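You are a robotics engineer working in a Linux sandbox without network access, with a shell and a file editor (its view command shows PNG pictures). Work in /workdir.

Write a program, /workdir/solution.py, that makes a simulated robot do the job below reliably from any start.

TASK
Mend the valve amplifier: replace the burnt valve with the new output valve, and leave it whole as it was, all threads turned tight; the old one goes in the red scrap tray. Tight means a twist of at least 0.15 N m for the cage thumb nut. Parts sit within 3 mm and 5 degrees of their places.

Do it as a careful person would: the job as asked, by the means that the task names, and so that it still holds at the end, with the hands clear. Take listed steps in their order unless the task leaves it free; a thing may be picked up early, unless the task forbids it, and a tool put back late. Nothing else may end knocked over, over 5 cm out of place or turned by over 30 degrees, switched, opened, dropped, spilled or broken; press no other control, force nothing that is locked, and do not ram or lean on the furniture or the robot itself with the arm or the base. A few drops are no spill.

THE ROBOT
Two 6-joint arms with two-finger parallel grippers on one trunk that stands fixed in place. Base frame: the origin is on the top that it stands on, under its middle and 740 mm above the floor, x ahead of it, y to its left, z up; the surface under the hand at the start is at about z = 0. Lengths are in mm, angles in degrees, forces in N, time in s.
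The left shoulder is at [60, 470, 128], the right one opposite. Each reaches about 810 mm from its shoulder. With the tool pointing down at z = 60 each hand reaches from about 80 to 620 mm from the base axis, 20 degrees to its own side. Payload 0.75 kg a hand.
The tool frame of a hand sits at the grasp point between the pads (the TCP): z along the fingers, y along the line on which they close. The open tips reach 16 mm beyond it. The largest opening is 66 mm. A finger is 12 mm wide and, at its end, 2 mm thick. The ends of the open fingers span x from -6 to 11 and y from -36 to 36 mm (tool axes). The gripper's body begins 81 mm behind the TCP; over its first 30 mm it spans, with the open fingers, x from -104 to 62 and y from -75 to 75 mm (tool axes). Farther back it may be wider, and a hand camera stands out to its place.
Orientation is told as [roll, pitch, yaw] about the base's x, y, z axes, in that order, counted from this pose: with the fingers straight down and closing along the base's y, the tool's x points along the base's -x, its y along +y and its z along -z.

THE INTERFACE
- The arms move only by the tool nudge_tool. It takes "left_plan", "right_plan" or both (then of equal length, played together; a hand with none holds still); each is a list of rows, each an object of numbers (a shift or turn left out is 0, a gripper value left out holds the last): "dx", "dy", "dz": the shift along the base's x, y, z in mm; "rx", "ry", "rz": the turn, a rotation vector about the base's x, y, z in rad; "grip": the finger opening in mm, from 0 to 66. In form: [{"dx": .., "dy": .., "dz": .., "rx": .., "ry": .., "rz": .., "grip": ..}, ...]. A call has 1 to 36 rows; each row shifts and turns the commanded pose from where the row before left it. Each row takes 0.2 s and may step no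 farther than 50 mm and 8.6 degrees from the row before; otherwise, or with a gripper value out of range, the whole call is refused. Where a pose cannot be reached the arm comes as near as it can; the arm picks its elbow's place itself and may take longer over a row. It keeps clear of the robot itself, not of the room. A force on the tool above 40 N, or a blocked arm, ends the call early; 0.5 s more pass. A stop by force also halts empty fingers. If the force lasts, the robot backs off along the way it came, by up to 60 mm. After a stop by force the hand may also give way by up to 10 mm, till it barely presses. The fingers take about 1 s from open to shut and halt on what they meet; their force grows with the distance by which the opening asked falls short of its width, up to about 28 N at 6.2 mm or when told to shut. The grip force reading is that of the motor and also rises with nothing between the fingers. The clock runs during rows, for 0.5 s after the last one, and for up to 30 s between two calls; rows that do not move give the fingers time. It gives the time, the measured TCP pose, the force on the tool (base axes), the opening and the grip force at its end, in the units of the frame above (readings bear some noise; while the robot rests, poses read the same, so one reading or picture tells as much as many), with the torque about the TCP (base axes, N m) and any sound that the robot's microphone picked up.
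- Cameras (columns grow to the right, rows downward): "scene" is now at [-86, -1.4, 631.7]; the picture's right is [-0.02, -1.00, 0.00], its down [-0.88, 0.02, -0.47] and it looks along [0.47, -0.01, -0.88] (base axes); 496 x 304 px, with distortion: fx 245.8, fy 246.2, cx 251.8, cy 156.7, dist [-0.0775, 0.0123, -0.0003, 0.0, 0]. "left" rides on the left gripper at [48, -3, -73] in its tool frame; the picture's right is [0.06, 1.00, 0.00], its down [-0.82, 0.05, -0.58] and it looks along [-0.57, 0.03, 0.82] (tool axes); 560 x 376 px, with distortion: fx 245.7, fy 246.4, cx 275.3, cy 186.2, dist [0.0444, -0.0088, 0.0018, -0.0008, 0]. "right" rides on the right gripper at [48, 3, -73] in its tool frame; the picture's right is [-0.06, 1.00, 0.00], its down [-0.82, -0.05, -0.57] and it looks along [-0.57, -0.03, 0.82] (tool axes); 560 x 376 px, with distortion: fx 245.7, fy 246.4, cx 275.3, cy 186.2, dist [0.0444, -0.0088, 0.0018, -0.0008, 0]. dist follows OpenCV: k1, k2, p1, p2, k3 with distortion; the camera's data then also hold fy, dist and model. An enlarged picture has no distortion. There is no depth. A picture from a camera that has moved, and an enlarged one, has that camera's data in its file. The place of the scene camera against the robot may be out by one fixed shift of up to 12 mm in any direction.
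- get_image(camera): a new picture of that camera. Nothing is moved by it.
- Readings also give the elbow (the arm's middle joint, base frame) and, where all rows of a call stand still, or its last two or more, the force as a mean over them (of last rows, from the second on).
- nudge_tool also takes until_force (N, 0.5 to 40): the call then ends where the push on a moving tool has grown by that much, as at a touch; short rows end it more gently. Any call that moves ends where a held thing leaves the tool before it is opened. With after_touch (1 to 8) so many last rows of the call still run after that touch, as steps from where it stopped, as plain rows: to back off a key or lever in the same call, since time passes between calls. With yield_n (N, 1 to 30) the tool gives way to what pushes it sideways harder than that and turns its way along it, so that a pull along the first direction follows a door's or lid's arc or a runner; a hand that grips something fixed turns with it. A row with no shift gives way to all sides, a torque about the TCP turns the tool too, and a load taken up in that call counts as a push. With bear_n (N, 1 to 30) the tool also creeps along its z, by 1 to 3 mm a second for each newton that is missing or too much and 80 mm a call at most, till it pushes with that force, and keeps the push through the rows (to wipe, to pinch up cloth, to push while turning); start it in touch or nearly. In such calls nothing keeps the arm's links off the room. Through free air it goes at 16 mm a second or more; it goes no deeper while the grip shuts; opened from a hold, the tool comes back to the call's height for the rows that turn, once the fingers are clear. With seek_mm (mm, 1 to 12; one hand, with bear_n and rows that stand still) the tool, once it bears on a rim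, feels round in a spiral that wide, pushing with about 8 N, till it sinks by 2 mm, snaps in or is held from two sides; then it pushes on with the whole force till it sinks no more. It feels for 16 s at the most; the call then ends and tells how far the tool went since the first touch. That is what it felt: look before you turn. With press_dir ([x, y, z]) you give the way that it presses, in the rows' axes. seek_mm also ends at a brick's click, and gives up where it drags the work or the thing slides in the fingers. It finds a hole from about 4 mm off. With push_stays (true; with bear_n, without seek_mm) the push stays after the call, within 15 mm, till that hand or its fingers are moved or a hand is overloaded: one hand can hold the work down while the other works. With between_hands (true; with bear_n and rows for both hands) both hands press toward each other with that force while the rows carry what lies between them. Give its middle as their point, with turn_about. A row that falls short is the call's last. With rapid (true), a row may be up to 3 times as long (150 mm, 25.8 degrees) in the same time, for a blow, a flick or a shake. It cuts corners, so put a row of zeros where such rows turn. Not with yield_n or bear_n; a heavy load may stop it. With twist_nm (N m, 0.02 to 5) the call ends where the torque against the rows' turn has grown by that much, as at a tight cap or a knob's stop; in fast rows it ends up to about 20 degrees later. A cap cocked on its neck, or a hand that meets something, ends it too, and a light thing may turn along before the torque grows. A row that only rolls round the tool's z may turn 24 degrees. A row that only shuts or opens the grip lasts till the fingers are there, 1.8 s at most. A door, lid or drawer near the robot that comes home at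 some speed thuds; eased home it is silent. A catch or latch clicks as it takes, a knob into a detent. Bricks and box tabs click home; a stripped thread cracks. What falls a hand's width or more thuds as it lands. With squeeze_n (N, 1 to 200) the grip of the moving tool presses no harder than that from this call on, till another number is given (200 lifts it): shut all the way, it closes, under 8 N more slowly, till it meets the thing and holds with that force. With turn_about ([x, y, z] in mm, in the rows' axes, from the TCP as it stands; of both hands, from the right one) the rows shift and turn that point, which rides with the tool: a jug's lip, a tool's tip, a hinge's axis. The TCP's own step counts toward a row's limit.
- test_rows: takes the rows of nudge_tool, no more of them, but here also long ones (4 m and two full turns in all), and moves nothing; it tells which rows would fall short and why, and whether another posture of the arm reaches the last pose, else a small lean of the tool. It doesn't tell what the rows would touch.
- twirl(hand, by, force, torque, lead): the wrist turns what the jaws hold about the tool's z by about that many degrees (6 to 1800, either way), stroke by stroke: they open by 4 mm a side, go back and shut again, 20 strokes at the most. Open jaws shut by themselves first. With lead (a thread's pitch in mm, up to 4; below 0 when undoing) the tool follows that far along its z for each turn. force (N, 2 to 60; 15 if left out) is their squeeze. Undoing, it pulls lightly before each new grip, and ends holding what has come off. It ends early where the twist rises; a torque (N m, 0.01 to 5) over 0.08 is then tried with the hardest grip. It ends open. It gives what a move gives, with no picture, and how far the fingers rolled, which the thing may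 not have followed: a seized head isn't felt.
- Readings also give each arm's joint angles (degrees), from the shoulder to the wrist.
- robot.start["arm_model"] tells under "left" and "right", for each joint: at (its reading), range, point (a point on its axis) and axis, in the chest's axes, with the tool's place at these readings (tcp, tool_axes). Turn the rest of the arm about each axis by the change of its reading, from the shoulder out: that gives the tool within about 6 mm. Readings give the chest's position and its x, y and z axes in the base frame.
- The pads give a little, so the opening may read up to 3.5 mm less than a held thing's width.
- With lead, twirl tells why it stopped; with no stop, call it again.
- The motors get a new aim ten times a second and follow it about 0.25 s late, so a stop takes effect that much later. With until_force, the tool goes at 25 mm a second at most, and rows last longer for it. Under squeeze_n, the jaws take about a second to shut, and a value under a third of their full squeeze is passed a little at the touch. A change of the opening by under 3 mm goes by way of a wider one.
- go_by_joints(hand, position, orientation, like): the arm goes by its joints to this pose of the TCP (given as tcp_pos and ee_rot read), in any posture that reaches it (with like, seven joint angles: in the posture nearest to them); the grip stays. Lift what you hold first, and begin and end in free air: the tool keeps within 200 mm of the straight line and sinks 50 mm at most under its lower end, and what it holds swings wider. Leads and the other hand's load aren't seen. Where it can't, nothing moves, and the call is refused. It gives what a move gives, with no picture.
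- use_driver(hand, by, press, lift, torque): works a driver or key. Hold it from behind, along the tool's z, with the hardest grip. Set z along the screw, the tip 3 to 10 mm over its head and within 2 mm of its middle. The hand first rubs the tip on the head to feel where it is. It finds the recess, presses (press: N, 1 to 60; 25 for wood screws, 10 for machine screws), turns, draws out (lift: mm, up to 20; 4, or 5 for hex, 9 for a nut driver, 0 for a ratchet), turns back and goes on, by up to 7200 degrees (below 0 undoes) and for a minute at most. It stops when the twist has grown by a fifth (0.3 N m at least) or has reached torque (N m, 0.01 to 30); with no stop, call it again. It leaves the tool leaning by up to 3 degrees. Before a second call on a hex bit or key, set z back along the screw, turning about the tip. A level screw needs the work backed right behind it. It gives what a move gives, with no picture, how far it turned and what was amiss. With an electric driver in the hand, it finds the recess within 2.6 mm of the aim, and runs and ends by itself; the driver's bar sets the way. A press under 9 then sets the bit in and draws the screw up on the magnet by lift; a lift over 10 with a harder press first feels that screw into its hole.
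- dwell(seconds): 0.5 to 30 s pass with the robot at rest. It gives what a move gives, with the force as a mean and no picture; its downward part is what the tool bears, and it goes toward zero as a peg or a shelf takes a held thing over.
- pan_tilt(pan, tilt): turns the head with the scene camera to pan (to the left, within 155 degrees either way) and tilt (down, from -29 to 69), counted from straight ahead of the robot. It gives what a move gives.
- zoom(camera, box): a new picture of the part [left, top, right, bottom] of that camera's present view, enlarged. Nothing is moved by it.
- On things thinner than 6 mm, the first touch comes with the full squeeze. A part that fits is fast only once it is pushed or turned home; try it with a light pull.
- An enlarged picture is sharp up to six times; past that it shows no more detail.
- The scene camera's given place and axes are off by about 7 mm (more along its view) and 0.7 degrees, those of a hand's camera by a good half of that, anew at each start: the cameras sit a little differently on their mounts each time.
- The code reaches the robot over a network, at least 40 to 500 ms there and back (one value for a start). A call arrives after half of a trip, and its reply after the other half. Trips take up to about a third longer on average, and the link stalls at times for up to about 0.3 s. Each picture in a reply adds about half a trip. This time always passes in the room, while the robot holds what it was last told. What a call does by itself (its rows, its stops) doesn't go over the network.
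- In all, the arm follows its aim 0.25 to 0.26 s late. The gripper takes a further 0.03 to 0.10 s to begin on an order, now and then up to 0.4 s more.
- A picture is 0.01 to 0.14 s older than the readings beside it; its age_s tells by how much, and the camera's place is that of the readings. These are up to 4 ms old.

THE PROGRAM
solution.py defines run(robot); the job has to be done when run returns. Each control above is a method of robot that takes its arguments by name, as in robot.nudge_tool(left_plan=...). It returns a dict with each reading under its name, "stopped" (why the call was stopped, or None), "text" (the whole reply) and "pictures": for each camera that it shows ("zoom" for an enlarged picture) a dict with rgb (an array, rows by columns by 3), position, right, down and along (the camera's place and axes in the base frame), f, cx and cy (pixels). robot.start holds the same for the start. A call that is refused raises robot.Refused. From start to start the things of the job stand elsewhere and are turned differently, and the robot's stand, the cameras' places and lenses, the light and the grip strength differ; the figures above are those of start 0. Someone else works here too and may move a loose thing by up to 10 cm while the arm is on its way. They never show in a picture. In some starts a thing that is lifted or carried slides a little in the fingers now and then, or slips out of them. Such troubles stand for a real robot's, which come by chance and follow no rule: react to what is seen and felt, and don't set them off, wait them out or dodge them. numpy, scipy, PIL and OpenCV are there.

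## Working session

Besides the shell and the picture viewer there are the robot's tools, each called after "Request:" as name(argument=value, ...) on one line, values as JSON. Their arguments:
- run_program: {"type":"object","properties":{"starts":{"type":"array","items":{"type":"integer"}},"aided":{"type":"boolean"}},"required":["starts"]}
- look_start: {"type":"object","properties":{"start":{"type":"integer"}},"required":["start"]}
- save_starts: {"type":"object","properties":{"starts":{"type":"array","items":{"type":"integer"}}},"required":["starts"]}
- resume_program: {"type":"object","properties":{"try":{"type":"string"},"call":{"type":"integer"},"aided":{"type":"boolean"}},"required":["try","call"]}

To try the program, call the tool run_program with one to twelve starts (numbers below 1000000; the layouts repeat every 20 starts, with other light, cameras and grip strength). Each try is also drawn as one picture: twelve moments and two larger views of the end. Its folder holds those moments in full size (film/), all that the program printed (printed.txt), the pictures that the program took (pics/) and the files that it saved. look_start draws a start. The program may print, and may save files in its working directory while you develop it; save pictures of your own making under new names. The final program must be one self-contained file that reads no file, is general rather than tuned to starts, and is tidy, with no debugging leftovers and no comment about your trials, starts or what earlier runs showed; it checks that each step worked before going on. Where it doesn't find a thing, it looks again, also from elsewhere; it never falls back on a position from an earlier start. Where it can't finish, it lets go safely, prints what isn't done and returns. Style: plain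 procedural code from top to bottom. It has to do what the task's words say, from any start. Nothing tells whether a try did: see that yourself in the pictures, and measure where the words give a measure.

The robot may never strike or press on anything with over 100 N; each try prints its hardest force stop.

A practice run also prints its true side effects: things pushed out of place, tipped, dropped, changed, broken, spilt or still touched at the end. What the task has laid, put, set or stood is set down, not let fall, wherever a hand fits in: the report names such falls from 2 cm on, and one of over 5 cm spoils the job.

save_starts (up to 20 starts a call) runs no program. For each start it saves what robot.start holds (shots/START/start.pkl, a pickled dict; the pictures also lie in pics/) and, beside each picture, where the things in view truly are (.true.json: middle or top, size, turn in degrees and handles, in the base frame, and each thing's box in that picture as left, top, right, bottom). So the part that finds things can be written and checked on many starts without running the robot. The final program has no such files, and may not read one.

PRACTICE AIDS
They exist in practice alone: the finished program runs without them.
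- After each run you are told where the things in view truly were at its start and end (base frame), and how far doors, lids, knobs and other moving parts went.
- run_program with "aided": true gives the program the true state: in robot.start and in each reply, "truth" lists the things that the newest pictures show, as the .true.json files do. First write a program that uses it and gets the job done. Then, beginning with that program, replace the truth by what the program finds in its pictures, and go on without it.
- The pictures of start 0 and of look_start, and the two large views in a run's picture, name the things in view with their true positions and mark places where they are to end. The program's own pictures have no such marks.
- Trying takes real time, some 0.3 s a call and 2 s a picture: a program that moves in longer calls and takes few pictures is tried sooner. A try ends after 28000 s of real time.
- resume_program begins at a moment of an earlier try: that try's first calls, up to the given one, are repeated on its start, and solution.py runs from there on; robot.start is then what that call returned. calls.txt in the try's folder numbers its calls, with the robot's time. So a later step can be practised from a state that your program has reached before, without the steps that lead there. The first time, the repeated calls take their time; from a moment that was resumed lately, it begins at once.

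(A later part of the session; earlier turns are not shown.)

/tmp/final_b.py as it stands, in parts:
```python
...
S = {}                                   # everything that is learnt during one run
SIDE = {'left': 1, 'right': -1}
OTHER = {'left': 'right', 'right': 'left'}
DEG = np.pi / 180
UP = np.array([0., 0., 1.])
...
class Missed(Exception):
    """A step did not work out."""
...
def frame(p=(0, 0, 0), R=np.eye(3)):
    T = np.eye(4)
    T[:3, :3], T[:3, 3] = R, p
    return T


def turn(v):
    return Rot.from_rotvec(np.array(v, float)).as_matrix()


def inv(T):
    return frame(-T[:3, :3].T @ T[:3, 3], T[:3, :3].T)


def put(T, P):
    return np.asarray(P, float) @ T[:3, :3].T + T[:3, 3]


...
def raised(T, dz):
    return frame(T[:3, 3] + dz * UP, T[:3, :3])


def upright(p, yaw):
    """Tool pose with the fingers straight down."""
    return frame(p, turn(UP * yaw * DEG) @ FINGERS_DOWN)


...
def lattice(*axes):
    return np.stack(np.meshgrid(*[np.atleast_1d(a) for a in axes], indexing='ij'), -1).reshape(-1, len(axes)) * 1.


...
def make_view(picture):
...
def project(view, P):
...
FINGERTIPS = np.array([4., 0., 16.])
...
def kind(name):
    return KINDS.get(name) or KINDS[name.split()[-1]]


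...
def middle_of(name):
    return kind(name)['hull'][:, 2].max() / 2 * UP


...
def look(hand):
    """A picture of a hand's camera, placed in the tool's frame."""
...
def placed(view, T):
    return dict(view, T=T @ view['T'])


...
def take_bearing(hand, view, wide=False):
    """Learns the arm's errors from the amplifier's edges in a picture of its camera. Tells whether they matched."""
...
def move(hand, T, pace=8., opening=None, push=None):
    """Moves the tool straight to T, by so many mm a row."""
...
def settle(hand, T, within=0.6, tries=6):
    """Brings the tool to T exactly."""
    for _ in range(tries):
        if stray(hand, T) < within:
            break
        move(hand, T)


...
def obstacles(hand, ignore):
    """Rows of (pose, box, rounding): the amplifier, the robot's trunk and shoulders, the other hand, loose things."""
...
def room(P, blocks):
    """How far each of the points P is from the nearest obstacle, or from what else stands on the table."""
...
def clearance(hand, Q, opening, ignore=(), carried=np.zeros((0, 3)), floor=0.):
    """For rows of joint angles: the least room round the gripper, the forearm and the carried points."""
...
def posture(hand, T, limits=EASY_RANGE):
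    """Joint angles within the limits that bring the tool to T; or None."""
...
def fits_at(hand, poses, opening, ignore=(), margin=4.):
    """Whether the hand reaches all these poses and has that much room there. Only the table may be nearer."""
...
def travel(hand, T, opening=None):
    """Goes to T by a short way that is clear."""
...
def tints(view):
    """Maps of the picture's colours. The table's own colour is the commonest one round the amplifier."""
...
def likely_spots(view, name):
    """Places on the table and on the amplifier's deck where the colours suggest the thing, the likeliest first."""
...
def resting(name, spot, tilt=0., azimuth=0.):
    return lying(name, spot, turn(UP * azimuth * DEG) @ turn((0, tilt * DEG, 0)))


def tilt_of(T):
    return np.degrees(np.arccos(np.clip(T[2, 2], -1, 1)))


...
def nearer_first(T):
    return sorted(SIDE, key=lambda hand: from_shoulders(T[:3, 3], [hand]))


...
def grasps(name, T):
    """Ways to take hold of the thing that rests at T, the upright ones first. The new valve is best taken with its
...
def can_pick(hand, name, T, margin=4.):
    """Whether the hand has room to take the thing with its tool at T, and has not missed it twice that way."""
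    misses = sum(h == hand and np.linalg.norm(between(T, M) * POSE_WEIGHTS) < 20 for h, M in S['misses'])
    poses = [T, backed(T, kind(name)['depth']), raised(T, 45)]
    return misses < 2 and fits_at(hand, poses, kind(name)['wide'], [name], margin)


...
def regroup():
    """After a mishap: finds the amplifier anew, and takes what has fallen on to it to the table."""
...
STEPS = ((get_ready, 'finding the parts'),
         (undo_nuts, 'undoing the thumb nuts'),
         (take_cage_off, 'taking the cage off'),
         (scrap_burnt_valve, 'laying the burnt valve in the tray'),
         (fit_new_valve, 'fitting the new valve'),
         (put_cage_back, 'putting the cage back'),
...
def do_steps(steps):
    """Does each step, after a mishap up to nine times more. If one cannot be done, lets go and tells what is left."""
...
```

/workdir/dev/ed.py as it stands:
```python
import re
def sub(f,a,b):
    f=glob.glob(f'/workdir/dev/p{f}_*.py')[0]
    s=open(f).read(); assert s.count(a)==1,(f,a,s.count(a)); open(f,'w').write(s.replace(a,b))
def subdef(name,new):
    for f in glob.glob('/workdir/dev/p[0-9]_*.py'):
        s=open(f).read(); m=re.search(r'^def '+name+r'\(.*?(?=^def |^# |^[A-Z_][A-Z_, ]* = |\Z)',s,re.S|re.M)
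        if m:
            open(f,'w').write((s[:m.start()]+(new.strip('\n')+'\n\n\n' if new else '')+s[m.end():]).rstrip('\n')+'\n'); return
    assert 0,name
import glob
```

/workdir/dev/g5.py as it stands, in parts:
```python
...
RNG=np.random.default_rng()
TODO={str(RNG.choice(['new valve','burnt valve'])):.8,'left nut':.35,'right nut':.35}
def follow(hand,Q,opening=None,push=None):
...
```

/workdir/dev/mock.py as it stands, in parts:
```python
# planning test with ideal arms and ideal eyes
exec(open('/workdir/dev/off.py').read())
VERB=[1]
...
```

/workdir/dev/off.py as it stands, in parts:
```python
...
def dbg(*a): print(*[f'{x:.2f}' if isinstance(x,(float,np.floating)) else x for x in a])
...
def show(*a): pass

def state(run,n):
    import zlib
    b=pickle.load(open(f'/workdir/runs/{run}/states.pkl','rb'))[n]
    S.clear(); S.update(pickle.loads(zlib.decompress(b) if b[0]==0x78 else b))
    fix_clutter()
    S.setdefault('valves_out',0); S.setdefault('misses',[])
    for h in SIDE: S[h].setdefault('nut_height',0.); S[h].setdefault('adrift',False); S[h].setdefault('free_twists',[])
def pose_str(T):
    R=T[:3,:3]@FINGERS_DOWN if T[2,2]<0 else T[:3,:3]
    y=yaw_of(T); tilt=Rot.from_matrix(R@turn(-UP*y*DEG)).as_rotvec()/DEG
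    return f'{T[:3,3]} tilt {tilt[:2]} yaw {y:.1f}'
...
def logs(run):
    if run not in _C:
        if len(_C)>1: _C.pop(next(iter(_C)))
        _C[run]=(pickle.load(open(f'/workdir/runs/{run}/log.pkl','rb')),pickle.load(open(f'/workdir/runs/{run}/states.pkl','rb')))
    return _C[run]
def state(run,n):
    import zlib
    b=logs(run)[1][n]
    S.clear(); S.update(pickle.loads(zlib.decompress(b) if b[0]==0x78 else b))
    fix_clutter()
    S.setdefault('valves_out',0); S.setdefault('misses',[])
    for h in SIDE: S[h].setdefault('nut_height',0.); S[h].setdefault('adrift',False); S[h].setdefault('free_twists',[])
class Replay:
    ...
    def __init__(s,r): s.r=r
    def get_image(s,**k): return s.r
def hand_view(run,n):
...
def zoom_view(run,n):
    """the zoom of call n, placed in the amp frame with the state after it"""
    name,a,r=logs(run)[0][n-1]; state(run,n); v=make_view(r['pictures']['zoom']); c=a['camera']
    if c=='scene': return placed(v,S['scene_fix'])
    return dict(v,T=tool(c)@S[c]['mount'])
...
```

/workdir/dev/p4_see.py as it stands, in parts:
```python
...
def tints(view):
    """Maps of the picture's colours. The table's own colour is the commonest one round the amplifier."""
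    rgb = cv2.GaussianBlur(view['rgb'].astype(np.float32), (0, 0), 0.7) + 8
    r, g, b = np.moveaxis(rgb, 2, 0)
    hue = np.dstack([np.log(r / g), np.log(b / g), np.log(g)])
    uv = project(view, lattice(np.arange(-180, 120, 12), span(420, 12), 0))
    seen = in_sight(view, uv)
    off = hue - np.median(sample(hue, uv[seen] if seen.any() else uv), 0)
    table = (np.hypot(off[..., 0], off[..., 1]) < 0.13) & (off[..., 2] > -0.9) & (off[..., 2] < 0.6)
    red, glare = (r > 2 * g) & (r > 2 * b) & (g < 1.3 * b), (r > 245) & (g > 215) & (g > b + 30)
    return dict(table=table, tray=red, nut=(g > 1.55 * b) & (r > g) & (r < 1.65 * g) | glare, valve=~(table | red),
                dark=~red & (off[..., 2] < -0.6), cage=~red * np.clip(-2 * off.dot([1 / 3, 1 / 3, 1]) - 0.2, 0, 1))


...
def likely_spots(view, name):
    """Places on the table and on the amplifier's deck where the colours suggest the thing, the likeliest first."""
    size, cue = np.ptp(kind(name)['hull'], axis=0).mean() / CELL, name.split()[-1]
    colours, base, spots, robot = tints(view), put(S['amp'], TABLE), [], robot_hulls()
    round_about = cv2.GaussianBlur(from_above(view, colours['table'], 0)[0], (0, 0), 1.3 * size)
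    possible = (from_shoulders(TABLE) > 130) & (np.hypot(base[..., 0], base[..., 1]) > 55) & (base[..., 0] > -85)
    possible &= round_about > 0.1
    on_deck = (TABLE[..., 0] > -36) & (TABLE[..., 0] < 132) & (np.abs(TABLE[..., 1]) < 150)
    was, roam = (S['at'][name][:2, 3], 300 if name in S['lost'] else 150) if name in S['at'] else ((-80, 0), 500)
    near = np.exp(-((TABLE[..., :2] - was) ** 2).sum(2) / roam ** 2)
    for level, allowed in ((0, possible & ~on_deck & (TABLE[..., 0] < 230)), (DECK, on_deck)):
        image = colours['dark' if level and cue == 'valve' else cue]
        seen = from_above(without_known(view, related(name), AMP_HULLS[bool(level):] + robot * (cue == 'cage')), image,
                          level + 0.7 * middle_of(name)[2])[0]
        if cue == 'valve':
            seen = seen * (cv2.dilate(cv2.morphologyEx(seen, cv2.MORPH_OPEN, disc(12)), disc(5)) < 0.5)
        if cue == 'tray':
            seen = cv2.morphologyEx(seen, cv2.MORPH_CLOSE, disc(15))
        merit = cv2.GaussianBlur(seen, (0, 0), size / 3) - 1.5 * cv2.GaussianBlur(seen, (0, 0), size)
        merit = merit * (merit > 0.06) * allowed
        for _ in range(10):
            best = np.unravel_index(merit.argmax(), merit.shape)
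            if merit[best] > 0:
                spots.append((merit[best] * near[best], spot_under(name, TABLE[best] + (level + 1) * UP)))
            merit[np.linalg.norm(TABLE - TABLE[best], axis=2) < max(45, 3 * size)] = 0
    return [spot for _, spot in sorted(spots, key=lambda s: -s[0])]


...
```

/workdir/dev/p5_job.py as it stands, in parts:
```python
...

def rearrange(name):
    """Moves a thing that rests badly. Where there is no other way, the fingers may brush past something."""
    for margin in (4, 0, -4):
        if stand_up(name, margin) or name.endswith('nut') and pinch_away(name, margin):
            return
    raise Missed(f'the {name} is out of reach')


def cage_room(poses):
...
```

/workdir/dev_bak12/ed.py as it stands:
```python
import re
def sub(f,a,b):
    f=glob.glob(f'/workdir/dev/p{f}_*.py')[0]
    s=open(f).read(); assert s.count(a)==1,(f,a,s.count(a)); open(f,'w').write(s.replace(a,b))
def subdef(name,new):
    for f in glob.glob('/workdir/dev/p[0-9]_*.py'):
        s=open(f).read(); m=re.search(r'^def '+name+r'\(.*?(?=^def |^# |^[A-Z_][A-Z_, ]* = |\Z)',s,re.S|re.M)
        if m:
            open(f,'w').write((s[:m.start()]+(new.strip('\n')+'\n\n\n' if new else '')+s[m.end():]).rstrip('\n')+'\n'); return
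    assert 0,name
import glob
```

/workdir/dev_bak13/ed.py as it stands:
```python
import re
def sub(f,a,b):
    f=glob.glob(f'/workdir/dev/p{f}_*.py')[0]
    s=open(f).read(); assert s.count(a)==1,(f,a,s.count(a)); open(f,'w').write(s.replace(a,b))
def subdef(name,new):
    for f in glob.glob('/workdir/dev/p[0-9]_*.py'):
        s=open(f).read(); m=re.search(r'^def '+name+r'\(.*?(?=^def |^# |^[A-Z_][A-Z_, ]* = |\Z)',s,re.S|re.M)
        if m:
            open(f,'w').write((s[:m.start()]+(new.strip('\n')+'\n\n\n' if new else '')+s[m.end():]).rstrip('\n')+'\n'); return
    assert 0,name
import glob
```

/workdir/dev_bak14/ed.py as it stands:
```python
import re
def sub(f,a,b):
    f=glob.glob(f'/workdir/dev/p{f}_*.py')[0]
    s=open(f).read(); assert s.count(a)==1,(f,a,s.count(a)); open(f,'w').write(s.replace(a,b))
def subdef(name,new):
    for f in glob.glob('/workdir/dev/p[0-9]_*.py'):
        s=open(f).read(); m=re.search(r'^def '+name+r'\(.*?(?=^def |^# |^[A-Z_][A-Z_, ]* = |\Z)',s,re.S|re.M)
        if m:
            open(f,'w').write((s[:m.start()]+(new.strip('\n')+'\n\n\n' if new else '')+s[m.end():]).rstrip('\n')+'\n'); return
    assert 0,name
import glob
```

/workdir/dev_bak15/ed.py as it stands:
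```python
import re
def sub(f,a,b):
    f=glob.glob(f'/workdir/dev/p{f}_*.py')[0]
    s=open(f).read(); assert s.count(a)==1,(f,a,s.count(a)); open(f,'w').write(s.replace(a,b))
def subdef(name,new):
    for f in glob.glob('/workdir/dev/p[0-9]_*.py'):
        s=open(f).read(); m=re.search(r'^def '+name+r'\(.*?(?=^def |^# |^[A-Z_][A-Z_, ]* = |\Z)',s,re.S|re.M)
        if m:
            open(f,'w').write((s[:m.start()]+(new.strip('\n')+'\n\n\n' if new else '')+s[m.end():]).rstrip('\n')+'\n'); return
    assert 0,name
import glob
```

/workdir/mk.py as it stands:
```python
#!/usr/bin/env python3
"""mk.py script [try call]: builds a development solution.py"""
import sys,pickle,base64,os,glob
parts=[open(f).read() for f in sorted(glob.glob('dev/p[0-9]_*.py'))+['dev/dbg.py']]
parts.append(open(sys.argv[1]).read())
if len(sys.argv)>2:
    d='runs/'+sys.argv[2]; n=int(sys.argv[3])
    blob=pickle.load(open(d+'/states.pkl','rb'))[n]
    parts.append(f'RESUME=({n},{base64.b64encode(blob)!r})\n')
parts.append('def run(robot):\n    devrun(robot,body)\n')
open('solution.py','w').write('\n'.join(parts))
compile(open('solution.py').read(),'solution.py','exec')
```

```bash
cd /workdir; cat > /tmp/v2.py <<'E'
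exec(open('/workdir/dev/off.py').read())
run='060_start503'
L=logs(run)[0]
n=[i+1 for i,(nm,a,r) in enumerate(L) if nm=='get_image' and a['camera']=='scene' and i>470][1]
state(run,n); print(n)
v=placed(make_view(L[n-1][2]['pictures']['scene']),S['scene_fix'])
p=put(inv(S['amp']),(12,-73,15)); print(p)
uv=project(v,p).astype(int); print(uv)
print(v['rgb'][uv[1]-6:uv[1]+7,uv[0]-6:uv[0]+7].transpose(2,0,1))
print(tints(v)['nut'][uv[1]-6:uv[1]+7,uv[0]-6:uv[0]+7]*1)
print(likely_spots(v,'right nut'))
E
python3 /tmp/v2.py
```

```text
476
[-250.42 -114.61   15.  ]
[278 232]
[[[181 157 121 117 117 115 141 237 246 245 241 207 150]
  [185 168 124 114 114 145 229 248 248 244 239 246 210]
  [184 175 135 112 109 204 247 244 246 242 236 246 242]
  [183 178 141 111  96 211 249 244 246 246 245 247 248]
  [181 179 144 107  90 206 249 245 237 248 246 246 247]
  [178 180 146 107  99 146 241 234 111 230 246 246 244]
  [178 181 147 111 110  87 218 254 239 251 250 248 235]
  [178 180 143 112 120 118  92 206 221 224 220 206 158]
  [176 178 141 108 117 125 113 105 104 112 113 122 132]
  [179 176 139 112 114 120 122 130 135 137 139 137 138]
  [180 174 140 118 119 121 121 131 136 141 141 140 137]
  [183 163 129 119 121 122 123 128 134 139 140 140 138]
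  [186 160 123 120 122 123 125 127 132 135 136 137 140]]

 [[172 154 122 120 118 114 138 234 241 240 237 204 149]
  [175 162 122 115 113 142 225 244 242 239 234 242 207]
  [173 167 132 111 107 201 243 241 242 237 231 242 238]
  [172 168 135 107  92 206 245 241 242 241 241 242 241]
  [169 169 137 103  84 199 243 240 232 243 242 242 241]
  [166 171 140 102  93 138 234 228 104 224 242 243 239]
  [167 172 142 109 107  81 212 247 232 245 245 245 232]
  [167 170 138 112 120 117  89 201 214 216 214 203 158]
  [165 169 138 109 120 127 113 103  99 106 108 121 134]
  [168 168 136 115 119 124 125 131 135 137 141 140 143]
  [169 166 138 122 125 127 126 135 140 146 147 146 144]
  [173 157 130 124 129 129 129 133 141 146 148 148 147]
  [177 156 125 127 131 131 132 134 139 143 144 146 149]]

 [[166 152 126 126 121 112 135 231 236 229 222 192 144]
  [167 159 124 118 111 133 215 236 234 225 215 226 199]
  [165 162 131 111 102 190 230 230 232 223 214 228 228]
  [163 163 133 106  87 196 233 228 231 229 228 232 232]
  [161 163 135 101  79 188 229 224 218 230 231 234 233]
  [158 164 137 102  88 126 219 212  89 209 230 234 232]
  [157 165 140 110 106  74 199 233 217 230 232 233 224]
  [158 164 137 115 124 115  80 187 199 202 201 191 152]
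  [157 163 137 114 127 131 111  95  89  96 100 116 135]
  [160 161 136 121 127 132 130 133 134 135 141 144 150]
  [161 161 140 129 135 136 134 142 145 151 153 154 154]
  [166 154 132 131 138 139 138 142 149 154 156 157 157]
  [171 154 129 134 140 141 142 143 148 152 154 156 160]]]
[[0 0 0 0 0 0 0 0 0 0 0 0 0]
 [0 0 0 0 0 0 0 0 0 0 0 0 0]
 [0 0 0 0 0 0 0 0 0 0 0 0 0]
 [0 0 0 0 0 0 0 0 0 0 0 0 0]
 [0 0 0 0 0 0 0 0 0 0 0 0 0]
 [0 0 0 0 0 0 0 0 0 0 0 0 0]
 [0 0 0 0 0 0 0 0 0 0 0 0 0]
 [0 0 0 0 0 0 0 0 0 0 0 0 0]
 [0 0 0 0 0 0 0 0 0 0 0 0 0]
 [0 0 0 0 0 0 0 0 0 0 0 0 0]
 [0 0 0 0 0 0 0 0 0 0 0 0 0]
 [0 0 0 0 0 0 0 0 0 0 0 0 0]
 [0 0 0 0 0 0 0 0 0 0 0 0 0]]
[array([-256., -660.,    0.])]
```

```bash
cd /workdir; cp -r dev dev_bak16; cat > /tmp/v3.py <<'E'
import cv2,glob,numpy as np
ims=[]
for d in sorted(glob.glob('/workdir/runs/06[01]_*'))+sorted(glob.glob('/workdir/runs/055_*')):
    ps=sorted(glob.glob(d+'/pics/*scene*.png'))
    if not ps: continue
    im=cv2.imread(ps[len(ps)//2])
    rgb=cv2.GaussianBlur(im[:,:,::-1].astype(np.float32),(0,0),.7)+8
    r,g,b=np.moveaxis(rgb,2,0)
    w=(r>240)&(g>235)
    o=im.copy(); o[w]=(255,0,255)
    print(d[-12:],w.sum(), rgb.max((0,1)).round())
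    ims.append(o[40:280,110:400])
ims=ims[:36]
cv2.imwrite('/tmp/m.png',np.vstack([np.hstack(ims[k:k+6]) for k in range(0,len(ims)//6*6,6)]))
E
python3 /tmp/v3.py
```

```text
060_start500 1899 [263. 257. 257.]
060_start502 6 [263. 239. 220.]
060_start503 2253 [262. 248. 241.]
060_start505 3 [246. 256. 252.]
060_start508 21 [259. 253. 246.]
060_start509 21 [263. 252. 244.]
060_start512 75 [263. 259. 250.]
060_start513 49 [263. 259. 251.]
060_start515 39 [263. 259. 256.]
060_start516 19 [260. 246. 236.]
060_start518 34 [263. 246. 234.]
060_start519 13 [261. 253. 245.]
061_start801 13 [254. 244. 236.]
061_start803 4148 [263. 262. 240.]
061_start806 2676 [262. 259. 246.]
061_start808 7 [255. 247. 238.]
061_start811 3 [255. 245. 233.]
061_start814 437 [263. 253. 244.]
061_start816 81 [263. 261. 257.]
061_start817 6 [250. 240. 235.]
061_start820 4 [247. 240. 233.]
061_start822 46 [262. 261. 260.]
061_start825 22 [263. 252. 238.]
061_start829 173 [263. 262. 260.]
055_start700 19 [262. 258. 255.]
055_start702 0 [239. 235. 225.]
055_start704 2874 [263. 263. 258.]
055_start705 23 [258. 254. 248.]
055_start707 90 [260. 258. 249.]
055_start709 578 [263. 262. 257.]
055_start710 26 [263. 255. 247.]
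055_start712 0 [235. 224. 213.]
055_start713 14 [257. 248. 238.]
055_start715 20 [263. 256. 237.]
055_start718 12 [262. 254. 246.]
055_start719 35 [263. 255. 249.]
```

View /tmp/m.png

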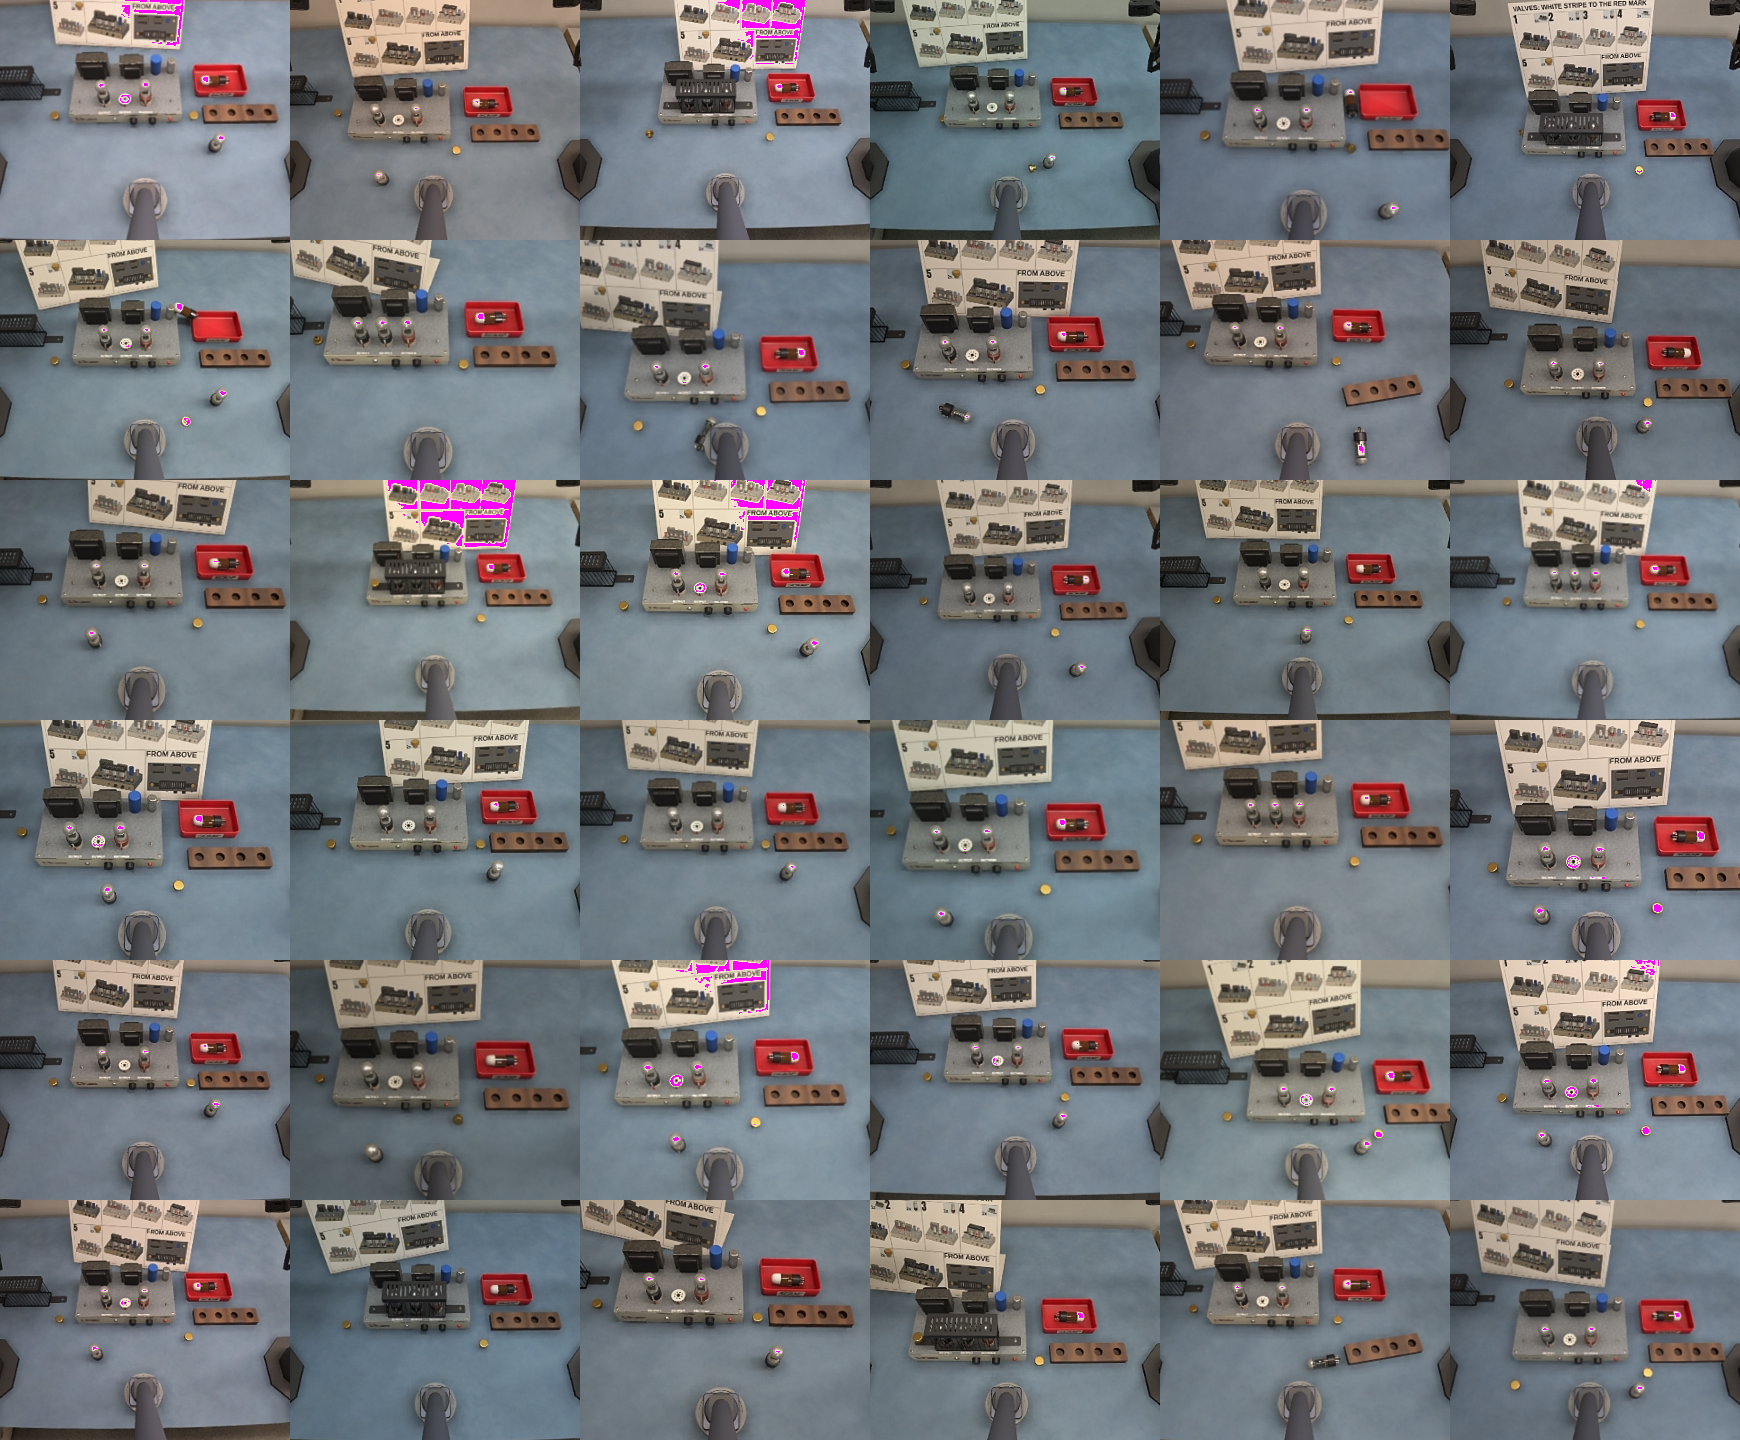

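```bash
cd /workdir; cat > /tmp/e1.py <<'E'
import glob; exec(open('/workdir/dev/ed.py').read())
sub(4,'''    red, glare = (r > 2 * g) & (r > 2 * b) & (g < 1.3 * b), (r > 245) & (g > 215) & (g > b + 30)
    return dict(table=table, tray=red, nut=(g > 1.55 * b) & (r > g) & (r < 1.65 * g) | glare, valve=~(table | red),
''','''    red, glare = (r > 2 * g) & (r > 2 * b) & (g < 1.3 * b), (r > 238) & (g > 215)
    brass = (g > 1.55 * b) & (r > g) & (r < 1.65 * g) | glare & (g > b + 30)
    return dict(table=table, tray=red, brass=brass, nut=np.maximum(brass, 0.7 * glare), valve=~(table | red),
''')
sub(4,'''        image = colours['dark' if level and cue == 'valve' else cue]
''','''        image = colours[{'valve': 'dark', 'nut': 'brass'}.get(cue, cue) if level else cue]
''')
sub(5,'''def rearrange(name):
''','''def shove(name):
    """Pushes a valve that lies in a narrow place out of it lengthwise, with the fingertips. Tells if it did."""
    def is_open(T):
        return any(can_pick(hand, name, T @ G) for G in grasps(name, T)[:14] for hand in SIDE)

    T, light = S['at'][name], [name, 'left nut', 'right nut']
    hull, blocks = put(T, kind(name)['hull']), obstacles('left', light)
    for far, s in lattice(range(45, 220, 25), (1, -1)):
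        way = s * T[:3, 2] * [1, 1, 0]
        space = room(hull + np.linspace(0, far, 12)[:, None, None] * way, blocks).min(1)
        if space.min() < min(space[0], 0) - 8 or not all(is_open(frame(k * way) @ T) for k in (far - 20, far)):
            continue
        behind = put(T, middle_of(name)) - 60 * way - 7 * UP
        for lean, yaw, hand in itertools.product((0, 12, -12, 24, -24), (90, -90), nearer_first(T)):
            first = upright(behind, np.arctan2(way[1], way[0]) / DEG + yaw)
            first = first @ frame(R=turn((0, lean * DEG, 0))) @ frame(-FINGERTIPS)
            poses = [frame(k * way) @ first for k in np.linspace(0, far + 10, 5)]
            if fits_at(hand, poses + [raised(first, 45), raised(poses[-1], 45)], 3, light, 2):
                dbg('shove', name, hand, far, way, pose_str(first))
                stand_by(OTHER[hand])
                travel(hand, raised(first, 45), 3)
                take_bearing(hand, look(hand))
                settle(hand, raised(first, 35), 1.5)
                move(hand, first, 5)
                for P in poses[1:]:
                    move(hand, P, 4, push=0)
                    show(hand, 'shoved')
                move(hand, raised(poses[-1], 45))
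                S['at'][name] = frame(far * way) @ T
                S['lost'].add(name)
                return True
    return False


def rearrange(name):
''')
sub(5,'''            return
    raise Missed(f'the {name} is out of reach')
''','''            return
    if not (name.endswith('valve') and tilt_of(S['at'][name]) > 70 and shove(name)):
        raise Missed(f'the {name} is out of reach')
''')
E
python3 /tmp/e1.py; python3 /tmp/v2.py | tail -2
cat > /tmp/t8.py <<'E'
exec(open('/workdir/dev/off.py').read())
class Done(Exception): pass
def pick(h,n,G,*a): raise Done(h)
def stand_by(h): raise Done(h)
def plan(name):
    try: rearrange(name)
    except Done as d: return d
    except Missed: return None
for run,n,name in (('060_start508',178,'burnt valve'),('060_start515',215,'new valve')):
    state(run,n); t=time.time(); print(pose_str(S['at'][name]), tilt_of(S['at'][name])); print(plan(name), time.time()-t)
state('060_start503',476); name='right nut'
S['at'][name]=resting(name,put(inv(S['amp']),(12,-73,0)),180); S['lost']=set(); t=time.time(); print(plan(name), time.time()-t)
E
python3 /tmp/t8.py
```

```text
 [0.  0.  0.  0.  0.  0.  0.  0.  0.  0.  0.  0.  0. ]]
[array([-240., -124.,    0.]), array([ 212., -144.,    0.]), array([ 208., -208.,    0.]), array([ 208., -304.,    0.]), array([ 204., -256.,    0.]), array([-256., -660.,    0.])]
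[  46.23 -180.98   17.61] tilt [  8.53 -87.55] yaw 5.6 92.03238304142843
None 5.9135143756866455
[-163.05  -33.63   17.45] tilt [-35.48 -80.52] yaw -23.7 92.01042534959991
None 10.341962337493896
rearrange right nut right 0 [-250.42 -114.61   19.  ] tilt [ 0. -0.] yaw -0.0 tool [-254.48 -118.02   18.92] tilt [ 28.93 -34.47] yaw 40.0 to 90 [-129.5 -188.    12. ] tilt [31.3  85.99] yaw -180.0 [-129.42 -188.     17.3 ] tilt [ -0. -45.] yaw 180.0
right 3.8406333923339844
```

```bash
cd /workdir; cat > /tmp/e2.py <<'E'
import glob; exec(open('/workdir/dev/ed.py').read())
sub(4,'''    red, glare = (r > 2 * g) & (r > 2 * b) & (g < 1.3 * b), (r > 238) & (g > 215)
    brass = (g > 1.55 * b) & (r > g) & (r < 1.65 * g) | glare & (g > b + 30)
    return dict(table=table, tray=red, brass=brass, nut=np.maximum(brass, 0.7 * glare), valve=~(table | red),
''','''    amid_table = cv2.blur(table.astype(np.float32), (int(60 * view['f'][0] / view['T'][2, 3]),) * 2) > 0.55
    red, glare = (r > 2 * g) & (r > 2 * b) & (g < 1.3 * b), (g > 215) & ((r > 245) & (g > b + 30) | amid_table & (r > 235))
    return dict(table=table, tray=red, nut=(g > 1.55 * b) & (r > g) & (r < 1.65 * g) | glare, valve=~(table | red),
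''')
sub(4,'''        image = colours[{'valve': 'dark', 'nut': 'brass'}.get(cue, cue) if level else cue]
''','''        image = colours['dark' if level and cue == 'valve' else cue]
''')
sub(4,'''    red, glare = (r > 2 * g) & (r > 2 * b) & (g < 1.3 * b), (g > 215) & ((r > 245) & (g > b + 30) | amid_table & (r > 235))
''','''    glare = (g > 215) & ((r > 245) & (g > b + 30) | (r > 235) & amid_table)
    red = (r > 2 * g) & (r > 2 * b) & (g < 1.3 * b)
''')
E
python3 /tmp/e2.py; python3 /tmp/v2.py | tail -8
cat > /tmp/t9.py <<'E'
exec(open('/workdir/dev/off.py').read())
state('060_start508',178); name='burnt valve'
for k,T in S['at'].items(): print(k,pose_str(T))
def is_open(T):
    return any(can_pick(hand, name, T @ G) for G in grasps(name, T)[:14] for hand in SIDE)
T, light = S['at'][name], [name, 'left nut', 'right nut']
hull, blocks = put(T, kind(name)['hull']), obstacles('left', light)
for far, s in lattice(range(45, 220, 25), (1, -1)):
    way = s * T[:3, 2] * [1, 1, 0]
    space = room(hull + np.linspace(0, far, 12)[:, None, None] * way, blocks).min(1)
    print(far,way,space.round(),[is_open(frame(k * way) @ T) for k in (far - 20, far)])
for s in (1,-1):
    way = s * T[:3, 2] * [1, 1, 0]
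    behind = put(T, middle_of(name)) - 60 * way - 7 * UP
    for lean, yaw, hand in itertools.product((0, 12, -12, 24, -24), (90, -90), ['right']):
        first = upright(behind, np.arctan2(way[1], way[0]) / DEG + yaw)
        first = first @ frame(R=turn((0, lean * DEG, 0))) @ frame(-FINGERTIPS)
        out=[]
        for k in range(0,200,25):
            q=posture(hand,frame(k*way)@first); out.append(None if q is None else round(float(clearance(hand,q,3,light,floor=-1)[0]),1))
        print(s,lean,yaw,out)
E
python3 /tmp/t9.py
```

```text
 [0 0 0 0 0 0 0 0 0 1 1 1 0]
 [0 0 0 0 0 0 0 0 0 0 0 0 0]
 [0 0 0 0 0 0 0 0 0 0 0 0 0]
 [0 0 0 0 0 0 0 0 0 0 0 0 0]
 [0 0 0 0 0 0 0 0 0 0 0 0 0]
 [0 0 0 0 0 0 0 0 0 0 0 0 0]
 [0 0 0 0 0 0 0 0 0 0 0 0 0]]
[array([-240., -124.,    0.]), array([-256., -660.,    0.])]
tray [  92.42 -275.09   -0.15] tilt [ 0.15 -0.22] yaw 0.2
new valve [-198.19 -234.44   -0.08] tilt [-0.02 -0.03] yaw -0.0
left nut [ -8.01 212.31   0.03] tilt [ 0.   -0.01] yaw 0.0
right nut [ -31.2  -164.52    6.38] tilt [ 29.03 -56.99] yaw -152.2
cage [ 89.01 327.04   0.18] tilt [ 0.44 -0.  ] yaw 0.3
burnt valve [  46.23 -180.98   17.61] tilt [  8.53 -87.55] yaw 5.6
45.0 [ 0.99  0.1  -0.  ] [5. 5. 6. 6. 5. 3. 0. 0. 0. 0. 0. 0.] [False, False]
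45.0 [-0.99 -0.1   0.  ] [5. 4. 4. 4. 3. 3. 4. 4. 4. 3. 3. 5.] [False, False]
70.0 [ 0.99  0.1  -0.  ] [5. 5. 6. 3. 0. 0. 0. 0. 0. 0. 0. 0.] [False, False]
70.0 [-0.99 -0.1   0.  ] [5. 4. 4. 3. 4. 4. 3. 5. 5. 4. 5. 5.] [False, False]
95.0 [ 0.99  0.1  -0.  ] [5. 6. 5. 0. 0. 0. 0. 0. 0. 0. 0. 0.] [False, False]
95.0 [-0.99 -0.1   0.  ] [ 5.  4.  3.  4.  3.  4.  5.  4.  5.  4.  6. 11.] [False, False]
120.0 [ 0.99  0.1  -0.  ] [5. 6. 0. 0. 0. 0. 0. 0. 0. 0. 0. 0.] [False, False]
120.0 [-0.99 -0.1   0.  ] [ 5.  4.  3.  4.  5.  4.  5.  4.  6. 12. 14. 15.] [False, False]
145.0 [ 0.99  0.1  -0.  ] [5. 6. 0. 0. 0. 0. 0. 0. 0. 0. 0. 0.] [False, False]
145.0 [-0.99 -0.1   0.  ] [ 5.  3.  4.  3.  5.  5.  4. 11. 15. 15. 14. 15.] [False, False]
170.0 [ 0.99  0.1  -0.  ] [5. 6. 0. 0. 0. 0. 0. 0. 0. 0. 0. 0.] [False, False]
170.0 [-0.99 -0.1   0.  ] [ 5.  3.  4.  5.  4.  4. 11. 13. 15. 15. 15. 16.] [False, True]
195.0 [ 0.99  0.1  -0.  ] [5. 3. 0. 0. 0. 0. 0. 0. 0. 0. 0. 0.] [False, False]
195.0 [-0.99 -0.1   0.  ] [ 5.  3.  3.  5.  5.  8. 15. 15. 15. 15. 20. 27.] [True, True]
1 0 90 [0.3, 7.8, 5.6, 0.0, 0.0, 0.0, -14.0, -37.0]
1 0 -90 [8.4, 6.0, 1.0, 1.4, 0.0, 0.0, -12.0, -37.0]
1 12 90 [-9.1, -1.7, -4.5, -6.5, -8.4, -3.2, -10.0, -33.0]
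1 12 -90 [6.3, -0.1, -0.1, -0.4, -0.8, 0.0, 0.0, 0.0]
1 -12 90 [4.2, 4.8, 5.1, 3.0, 0.0, 0.0, 0.0, -6.0]
1 -12 -90 [-2.4, -2.4, -3.3, -6.6, -4.7, -2.4, -10.0, -33.0]
1 24 90 [-9.0, -9.5, -14.6, -16.6, -18.6, -10.4, -10.0, -33.0]
1 24 -90 [3.5, -0.2, -2.4, -0.9, 1.5, 0.0, 0.0, 0.0]
1 -24 90 [-0.5, -0.6, -0.6, 0.4, 2.7, 0.0, 0.0, 0.0]
1 -24 -90 [-5.2, -5.2, -6.4, -6.5, -6.3, -8.1, -10.0, -33.0]
-1 0 90 [0.0, 0.0, 0.9, 2.8, 5.6, 10.1, 10.1, 10.1]
-1 0 -90 [0.0, 0.0, 3.0, 6.1, 4.2, 2.9, 1.8, 5.5]
-1 12 90 [0.0, -0.3, 0.0, 1.0, -0.1, 9.0, 9.0, 9.0]
-1 12 -90 [-3.1, -4.0, -5.6, -3.5, -2.2, -4.3, -6.1, -0.4]
-1 -12 90 [-2.4, -6.3, -2.3, 1.1, 1.7, -2.4, 6.2, 8.6]
-1 -12 -90 [0.0, 0.0, 6.5, 4.8, 5.3, 4.0, 9.0, 9.0]
-1 24 90 [0.0, 1.0, -1.3, -2.1, 0.2, 3.0, 7.0, 7.0]
-1 24 -90 [-15.2, -16.7, -18.5, -11.4, -9.0, -6.6, -6.1, -1.7]
-1 -24 90 [-7.6, -5.5, -7.2, -5.9, -5.2, -5.2, -3.2, -0.7]
-1 -24 -90 [0.0, 2.3, -0.1, -0.6, -0.6, -0.5, 8.1, 8.1]
```

```bash
cd /workdir; cat > /tmp/e3.py <<'E'
import glob; exec(open('/workdir/dev/ed.py').read())
sub(5,'''        for lean, yaw, hand in itertools.product((0, 12, -12, 24, -24), (90, -90), nearer_first(T)):
''','''        for margin, lean, yaw, hand in itertools.product((3, 0), (0, 12, -12, 24, -24), (90, -90), nearer_first(T)):
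''')
sub(5,'''raised(poses[-1], 45)], 3, light, 2):''','''raised(poses[-1], 45)], 3, light, margin):''')
E
python3 /tmp/e3.py; python3 /tmp/t8.py; cat > dev/h14.py <<'E'
def body():
    regroup()
    do_steps(STEPS[3:4])
E
./mk.py dev/h14.py 060_start508 178; sed -n 174,181p runs/060_start508/calls.txt | cut -c1-150
```

```text
[  46.23 -180.98   17.61] tilt [  8.53 -87.55] yaw 5.6 92.03238304142843
shove burnt valve right 195.00 [-0.99 -0.1   0.  ] [ 149.06 -174.85   25.09] tilt [0. 0.] yaw -84.4
left 5.857293128967285
[-163.05  -33.63   17.45] tilt [-35.48 -80.52] yaw -23.7 92.01042534959991
None 10.36547303199768
rearrange right nut right 0 [-250.42 -114.61   19.  ] tilt [ 0. -0.] yaw -0.0 tool [-254.48 -118.02   18.92] tilt [ 28.93 -34.47] yaw 40.0 to 90 [-129.5 -188.    12. ] tilt [31.3  85.99] yaw -180.0 [-129.42 -188.     17.3 ] tilt [ -0. -45.] yaw 180.0
right 3.5095818042755127
174 362.3 s zoom
175 363.6 s zoom
176 364.8 s zoom
177 366.0 s zoom
178 367.2 s zoom
179 390.7 s nudge_tool
180 391.5 s nudge_tool
181 392.6 s pan_tilt
```

Request:
resume_program(try="060_start508", call=178, aided=true)

```text
start 508: the program ran to its end; ended at 511 s after 79 calls; force stops 0; side effects: none; picture: runs/062_start508/film.png
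truly, at the start (base frame, mm): valve cage middle [202.0, 50.0, 104.0], turned -90.0 degrees; output valve middle [202.0, 104.0, 100.0], turned -90.0 degrees; output valve middle [5.0, -183.0, 43.0], turned 43.0 degrees; rectifier valve middle [202.0, -4.0, 100.0], turned -90.0 degrees; cage thumb nut middle [202.0, 172.0, 68.0], turned -90.0 degrees; cage thumb nut middle [202.0, -72.0, 68.0], turned -90.0 degrees; burnt valve middle [202.0, 50.0, 100.0], turned -90.0 degrees; red scrap tray top [295.0, -225.0, 4.0], turned -90.0 degrees; amplifier chassis middle [243.0, 50.0, 62.0], turned -90.0 degrees; scrap tray middle [295.0, -225.0, 17.0], turned -90.0 degrees; valve holder middle [185.0, -270.0, 10.0], turned 0.0 degrees; leaflet middle [514.0, -5.0, 133.0], turned -84.0 degrees
truly, at the end (base frame, mm): valve cage middle [291.0, 374.0, 48.0], turned -90.0 degrees; output valve middle [202.0, 104.0, 100.0], turned -90.0 degrees; output valve middle [5.0, -183.0, 43.0], turned 43.0 degrees; rectifier valve middle [202.0, -4.0, 101.0], turned -92.0 degrees; cage thumb nut middle [194.0, 261.0, 10.0], turned -67.0 degrees; cage thumb nut middle [79.0, -117.0, 12.0], turned -125.0 degrees; burnt valve middle [294.0, -221.0, 19.0], turned -180.0 degrees; red scrap tray top [295.0, -225.0, 4.0], turned -90.0 degrees; scrap tray middle [295.0, -225.0, 17.0], turned -90.0 degrees; valve holder middle [185.0, -270.0, 10.0], turned 0.0 degrees; amplifier chassis middle [243.0, 50.0, 62.0], turned -90.0 degrees; leaflet middle [514.0, -5.0, 133.0], turned -84.0 degrees
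The amplifier is mended.
```

```bash
cd /workdir; grep -v " at \[" runs/062_start508/dbg.txt | cut -c1-210 | head -70; cat > /tmp/v4.py <<'E'
exec(open('/workdir/dev/off.py').read())
for run in ('060_start508','062_start508'):
    last=None
    for n,(nm,a,r) in enumerate(logs(run)[0]):
        t=[(x['centre'],x['yaw'],x['tilt']) for x in r.get('truth',[]) if x['name']=='rectifier valve' and 'centre' in x]
        if t and t!=last: print(run,n+1,t); last=t
E
python3 /tmp/v4.py; grep -n "heard" runs/060_start508/dbg.txt | cut -c1-200
```

```text
[183] amp score 0.81 n 438 x [-0.3  -0.88  0.49] [0.03 0.11 0.01]
[183] amp moved by [-0. -0.  0.] -0.00
[190] survey {'tray': '[  92.45 -275.07   -0.08] tilt [ 0.16 -0.19] yaw 0.1', 'new valve': '[-198.19 -234.43   -0.07] tilt [-0.02 -0.02] yaw -0.0', 'left nut': '[ -8.01 212.3    0.03] tilt [-0.   -0.01] yaw -0.
[190] STEP laying the burnt valve in the tray 369.90
[197] survey {'tray': '[  92.49 -275.1    -0.14] tilt [ 0.15 -0.2 ] yaw 0.1', 'new valve': '[-198.19 -234.44   -0.07] tilt [-0.02 -0.03] yaw -0.0', 'left nut': '[ -8.02 212.32   0.03] tilt [ 0.   -0.01] yaw 0.0
[204] survey {'tray': '[  92.34 -275.04   -0.12] tilt [ 0.19 -0.14] yaw 0.1', 'new valve': '[-198.19 -234.43   -0.07] tilt [-0.02 -0.02] yaw -0.0', 'left nut': '[ -8.01 212.3    0.03] tilt [ 0.   -0.02] yaw 0.0
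[204] shove burnt valve right 195.00 [-1.   -0.06  0.  ] [ 148.46 -170.01   25.08] tilt [0. 0.] yaw 93.5
[204] travel right 0 [[148.0, -170.0, 70.0]] ends [151.7   0. ] 3
[207] bearing right score 0.79 n 70 x [1.26 0.51 0.84] [ 0.02 -0.12 -0.2 ]
[208] settled right 1 0.88 [-0.07 -0.79 -1.16 -0.21  0.03 -0.07]
[210] shoved right t 429.70 [  98.36 -172.88   22.47] tilt [-0.18  0.02] yaw 93.3 F [5.7, 7.4, -1.3] T [-0.13, 0.0, 0.15] gap 2.10 gf 0.20 q6 -42.30
[211] shoved right t 433.30 [  45.56 -174.09   23.  ] tilt [-0.26 -0.  ] yaw 93.5 F [4.6, 5.6, -1.9] T [-0.08, -0.02, 0.1] gap 1.80 gf 0.00 q6 -36.20
[212]    >> nudge_tool heard: pop | STOPPED None
[212] shoved right t 436.70 [  -2.75 -178.5    23.81] tilt [-0.21 -0.09] yaw 93.3 F [4.4, 7.2, -1.6] T [-0.04, 0.07, 0.1] gap 1.80 gf 0.10 q6 -29.70
[213] shoved right t 440.30 [ -54.24 -180.56   23.91] tilt [-0.08  0.14] yaw 93.3 F [3.2, 6.0, -2.2] T [-0.08, -0.02, 0.12] gap 1.80 gf 0.00 q6 -22.30
[214] travel right 0 [[80.0, -382.0, 260.0]] ends [ 31.71 151.06] 14
[223] survey {'tray': '[  92.46 -275.1    -0.2 ] tilt [ 0.23 -0.24] yaw 0.3', 'new valve': '[-198.18 -234.44   -0.07] tilt [-0.02 -0.03] yaw -0.0', 'left nut': '[ -8.01 212.3    0.03] tilt [ 0.   -0.01] yaw 0.0
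[223] take burnt valve right [ -85.26 -187.87   23.07] tilt [-0. -0.] yaw -169.7
[223] travel right 0 [[-85.0, -188.0, 89.0]] ends [147.88  45.56] 14
[225] bearing right score 0.00 n 0 x [0. 0. 0.] [0. 0. 0.]
[225] sight burnt valve score 0.83 n 164 x [ 1.67 -1.13 -1.5 ] [ 0.01 -0.07 -0.09]
[226] settled right 1 1.02 [-0.95  0.09  0.19 -0.04  0.21 -0.08]
[227] bearing right score 0.00 n 0 x [0. 0. 0.] [0. 0. 0.]
[227] sight burnt valve score 0.83 n 164 x [ 0.5  -0.36  0.47] [ 0.04 -0.18  0.24]
[228] settled right 1 0.32 [ 0.01  0.26  0.53  0.2   0.07 -0.04]
[229] settled right 0 0.88 [-0.72 -0.4  -1.01  0.03 -0.09  0.13]
[230] shut right t 465.50 [ -81.66 -189.05   22.2 ] tilt [ 0.18 -0.41] yaw -169.5 F [0.5, 1.8, 4.6] T [-0.06, 0.1, 0.05] gap 27.00 gf 33.10 q6 -114.50
[231] pull right t 466.90 [ -80.9  -186.92   28.19] tilt [ 0.49 -0.48] yaw -169.4 F [0.7, 0.6, -5.3] T [0.04, -0.01, 0.04] gap 27.00 gf 33.30 q6 -114.50
[233] hold burnt valve score 0.77 n 124 x [ 0.1  -0.02  0.12] [ 0.01 -0.06 -0.22]
[233] travel right 21 [[-81.0, -188.0, 108.0], [92.0, -250.0, 73.0]] ends [11.46 33.03] 14
[236] bearing right score 0.00 n 0 x [0. 0. 0.] [0. 0. 0.]
[236] hold burnt valve score 0.74 n 124 x [-0.05  0.1   0.19] [-0.01  0.56  0.37]
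[236] sight tray score 0.72 n 86 x [-0.32 -0.14 -2.19] [-0.01 -0.07 -0.35]
[239] laying right t 488.20 [  91.93 -248.25   26.67] tilt [ 2.3  -0.49] yaw -90.0 F [-3.1, -2.6, 3.3] T [-0.1, 0.13, 0.04] gap 27.50 gf 9.30 q6 132.80
[240] laying right t 489.10 [  91.69 -248.39   27.36] tilt [ 2.08 -0.3 ] yaw -89.9 F [-4.1, -3.3, -0.5] T [0.12, -0.03, 0.0] gap 27.50 gf 9.80 q6 132.80
[241] laying right t 490.10 [  91.98 -248.26   27.18] tilt [ 2.09 -0.4 ] yaw -89.9 F [0.9, 2.9, 0.0] T [0.09, -0.04, 0.03] gap 27.50 gf 9.60 q6 132.80
[242] laying right t 491.10 [  91.78 -248.59   27.16] tilt [ 2.09 -0.31] yaw -90.0 F [1.6, 1.7, -2.4] T [0.06, 0.02, 0.03] gap 27.50 gf 9.90 q6 132.80
[243] laying right t 492.10 [  91.61 -248.91   27.26] tilt [ 1.98 -0.21] yaw -90.0 F [1.2, 2.2, -3.1] T [0.17, -0.01, 0.02] gap 27.50 gf 9.50 q6 132.80
[247] [([92.0, -271.0, 19.0], -180.0, 92)]
[247] travel right 0 [[80.0, -382.0, 260.0]] ends [ 24.77 151.06] 14
[257] survey {'tray': '[  92.34 -275.23   -0.16] tilt [ 0.18 -0.18] yaw 0.1', 'new valve': '[-198.19 -234.43   -0.08] tilt [-0.03 -0.03] yaw -0.0', 'left nut': '[ -8.01 212.3    0.04] tilt [ 0.   -0.02] yaw 0.0
060_start508 1 [([202.0, -4.0, 100.0], -90.0, 0)]
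062_start508 1 [([202.0, -4.0, 100.0], -90.0, 0)]
062_start508 34 [([200.0, -2.0, 102.0], -92.0, 4)]
062_start508 35 [([202.0, -4.0, 101.0], -92.0, 0)]
121:[129]    >> nudge_tool heard: pop | STOPPED None
```

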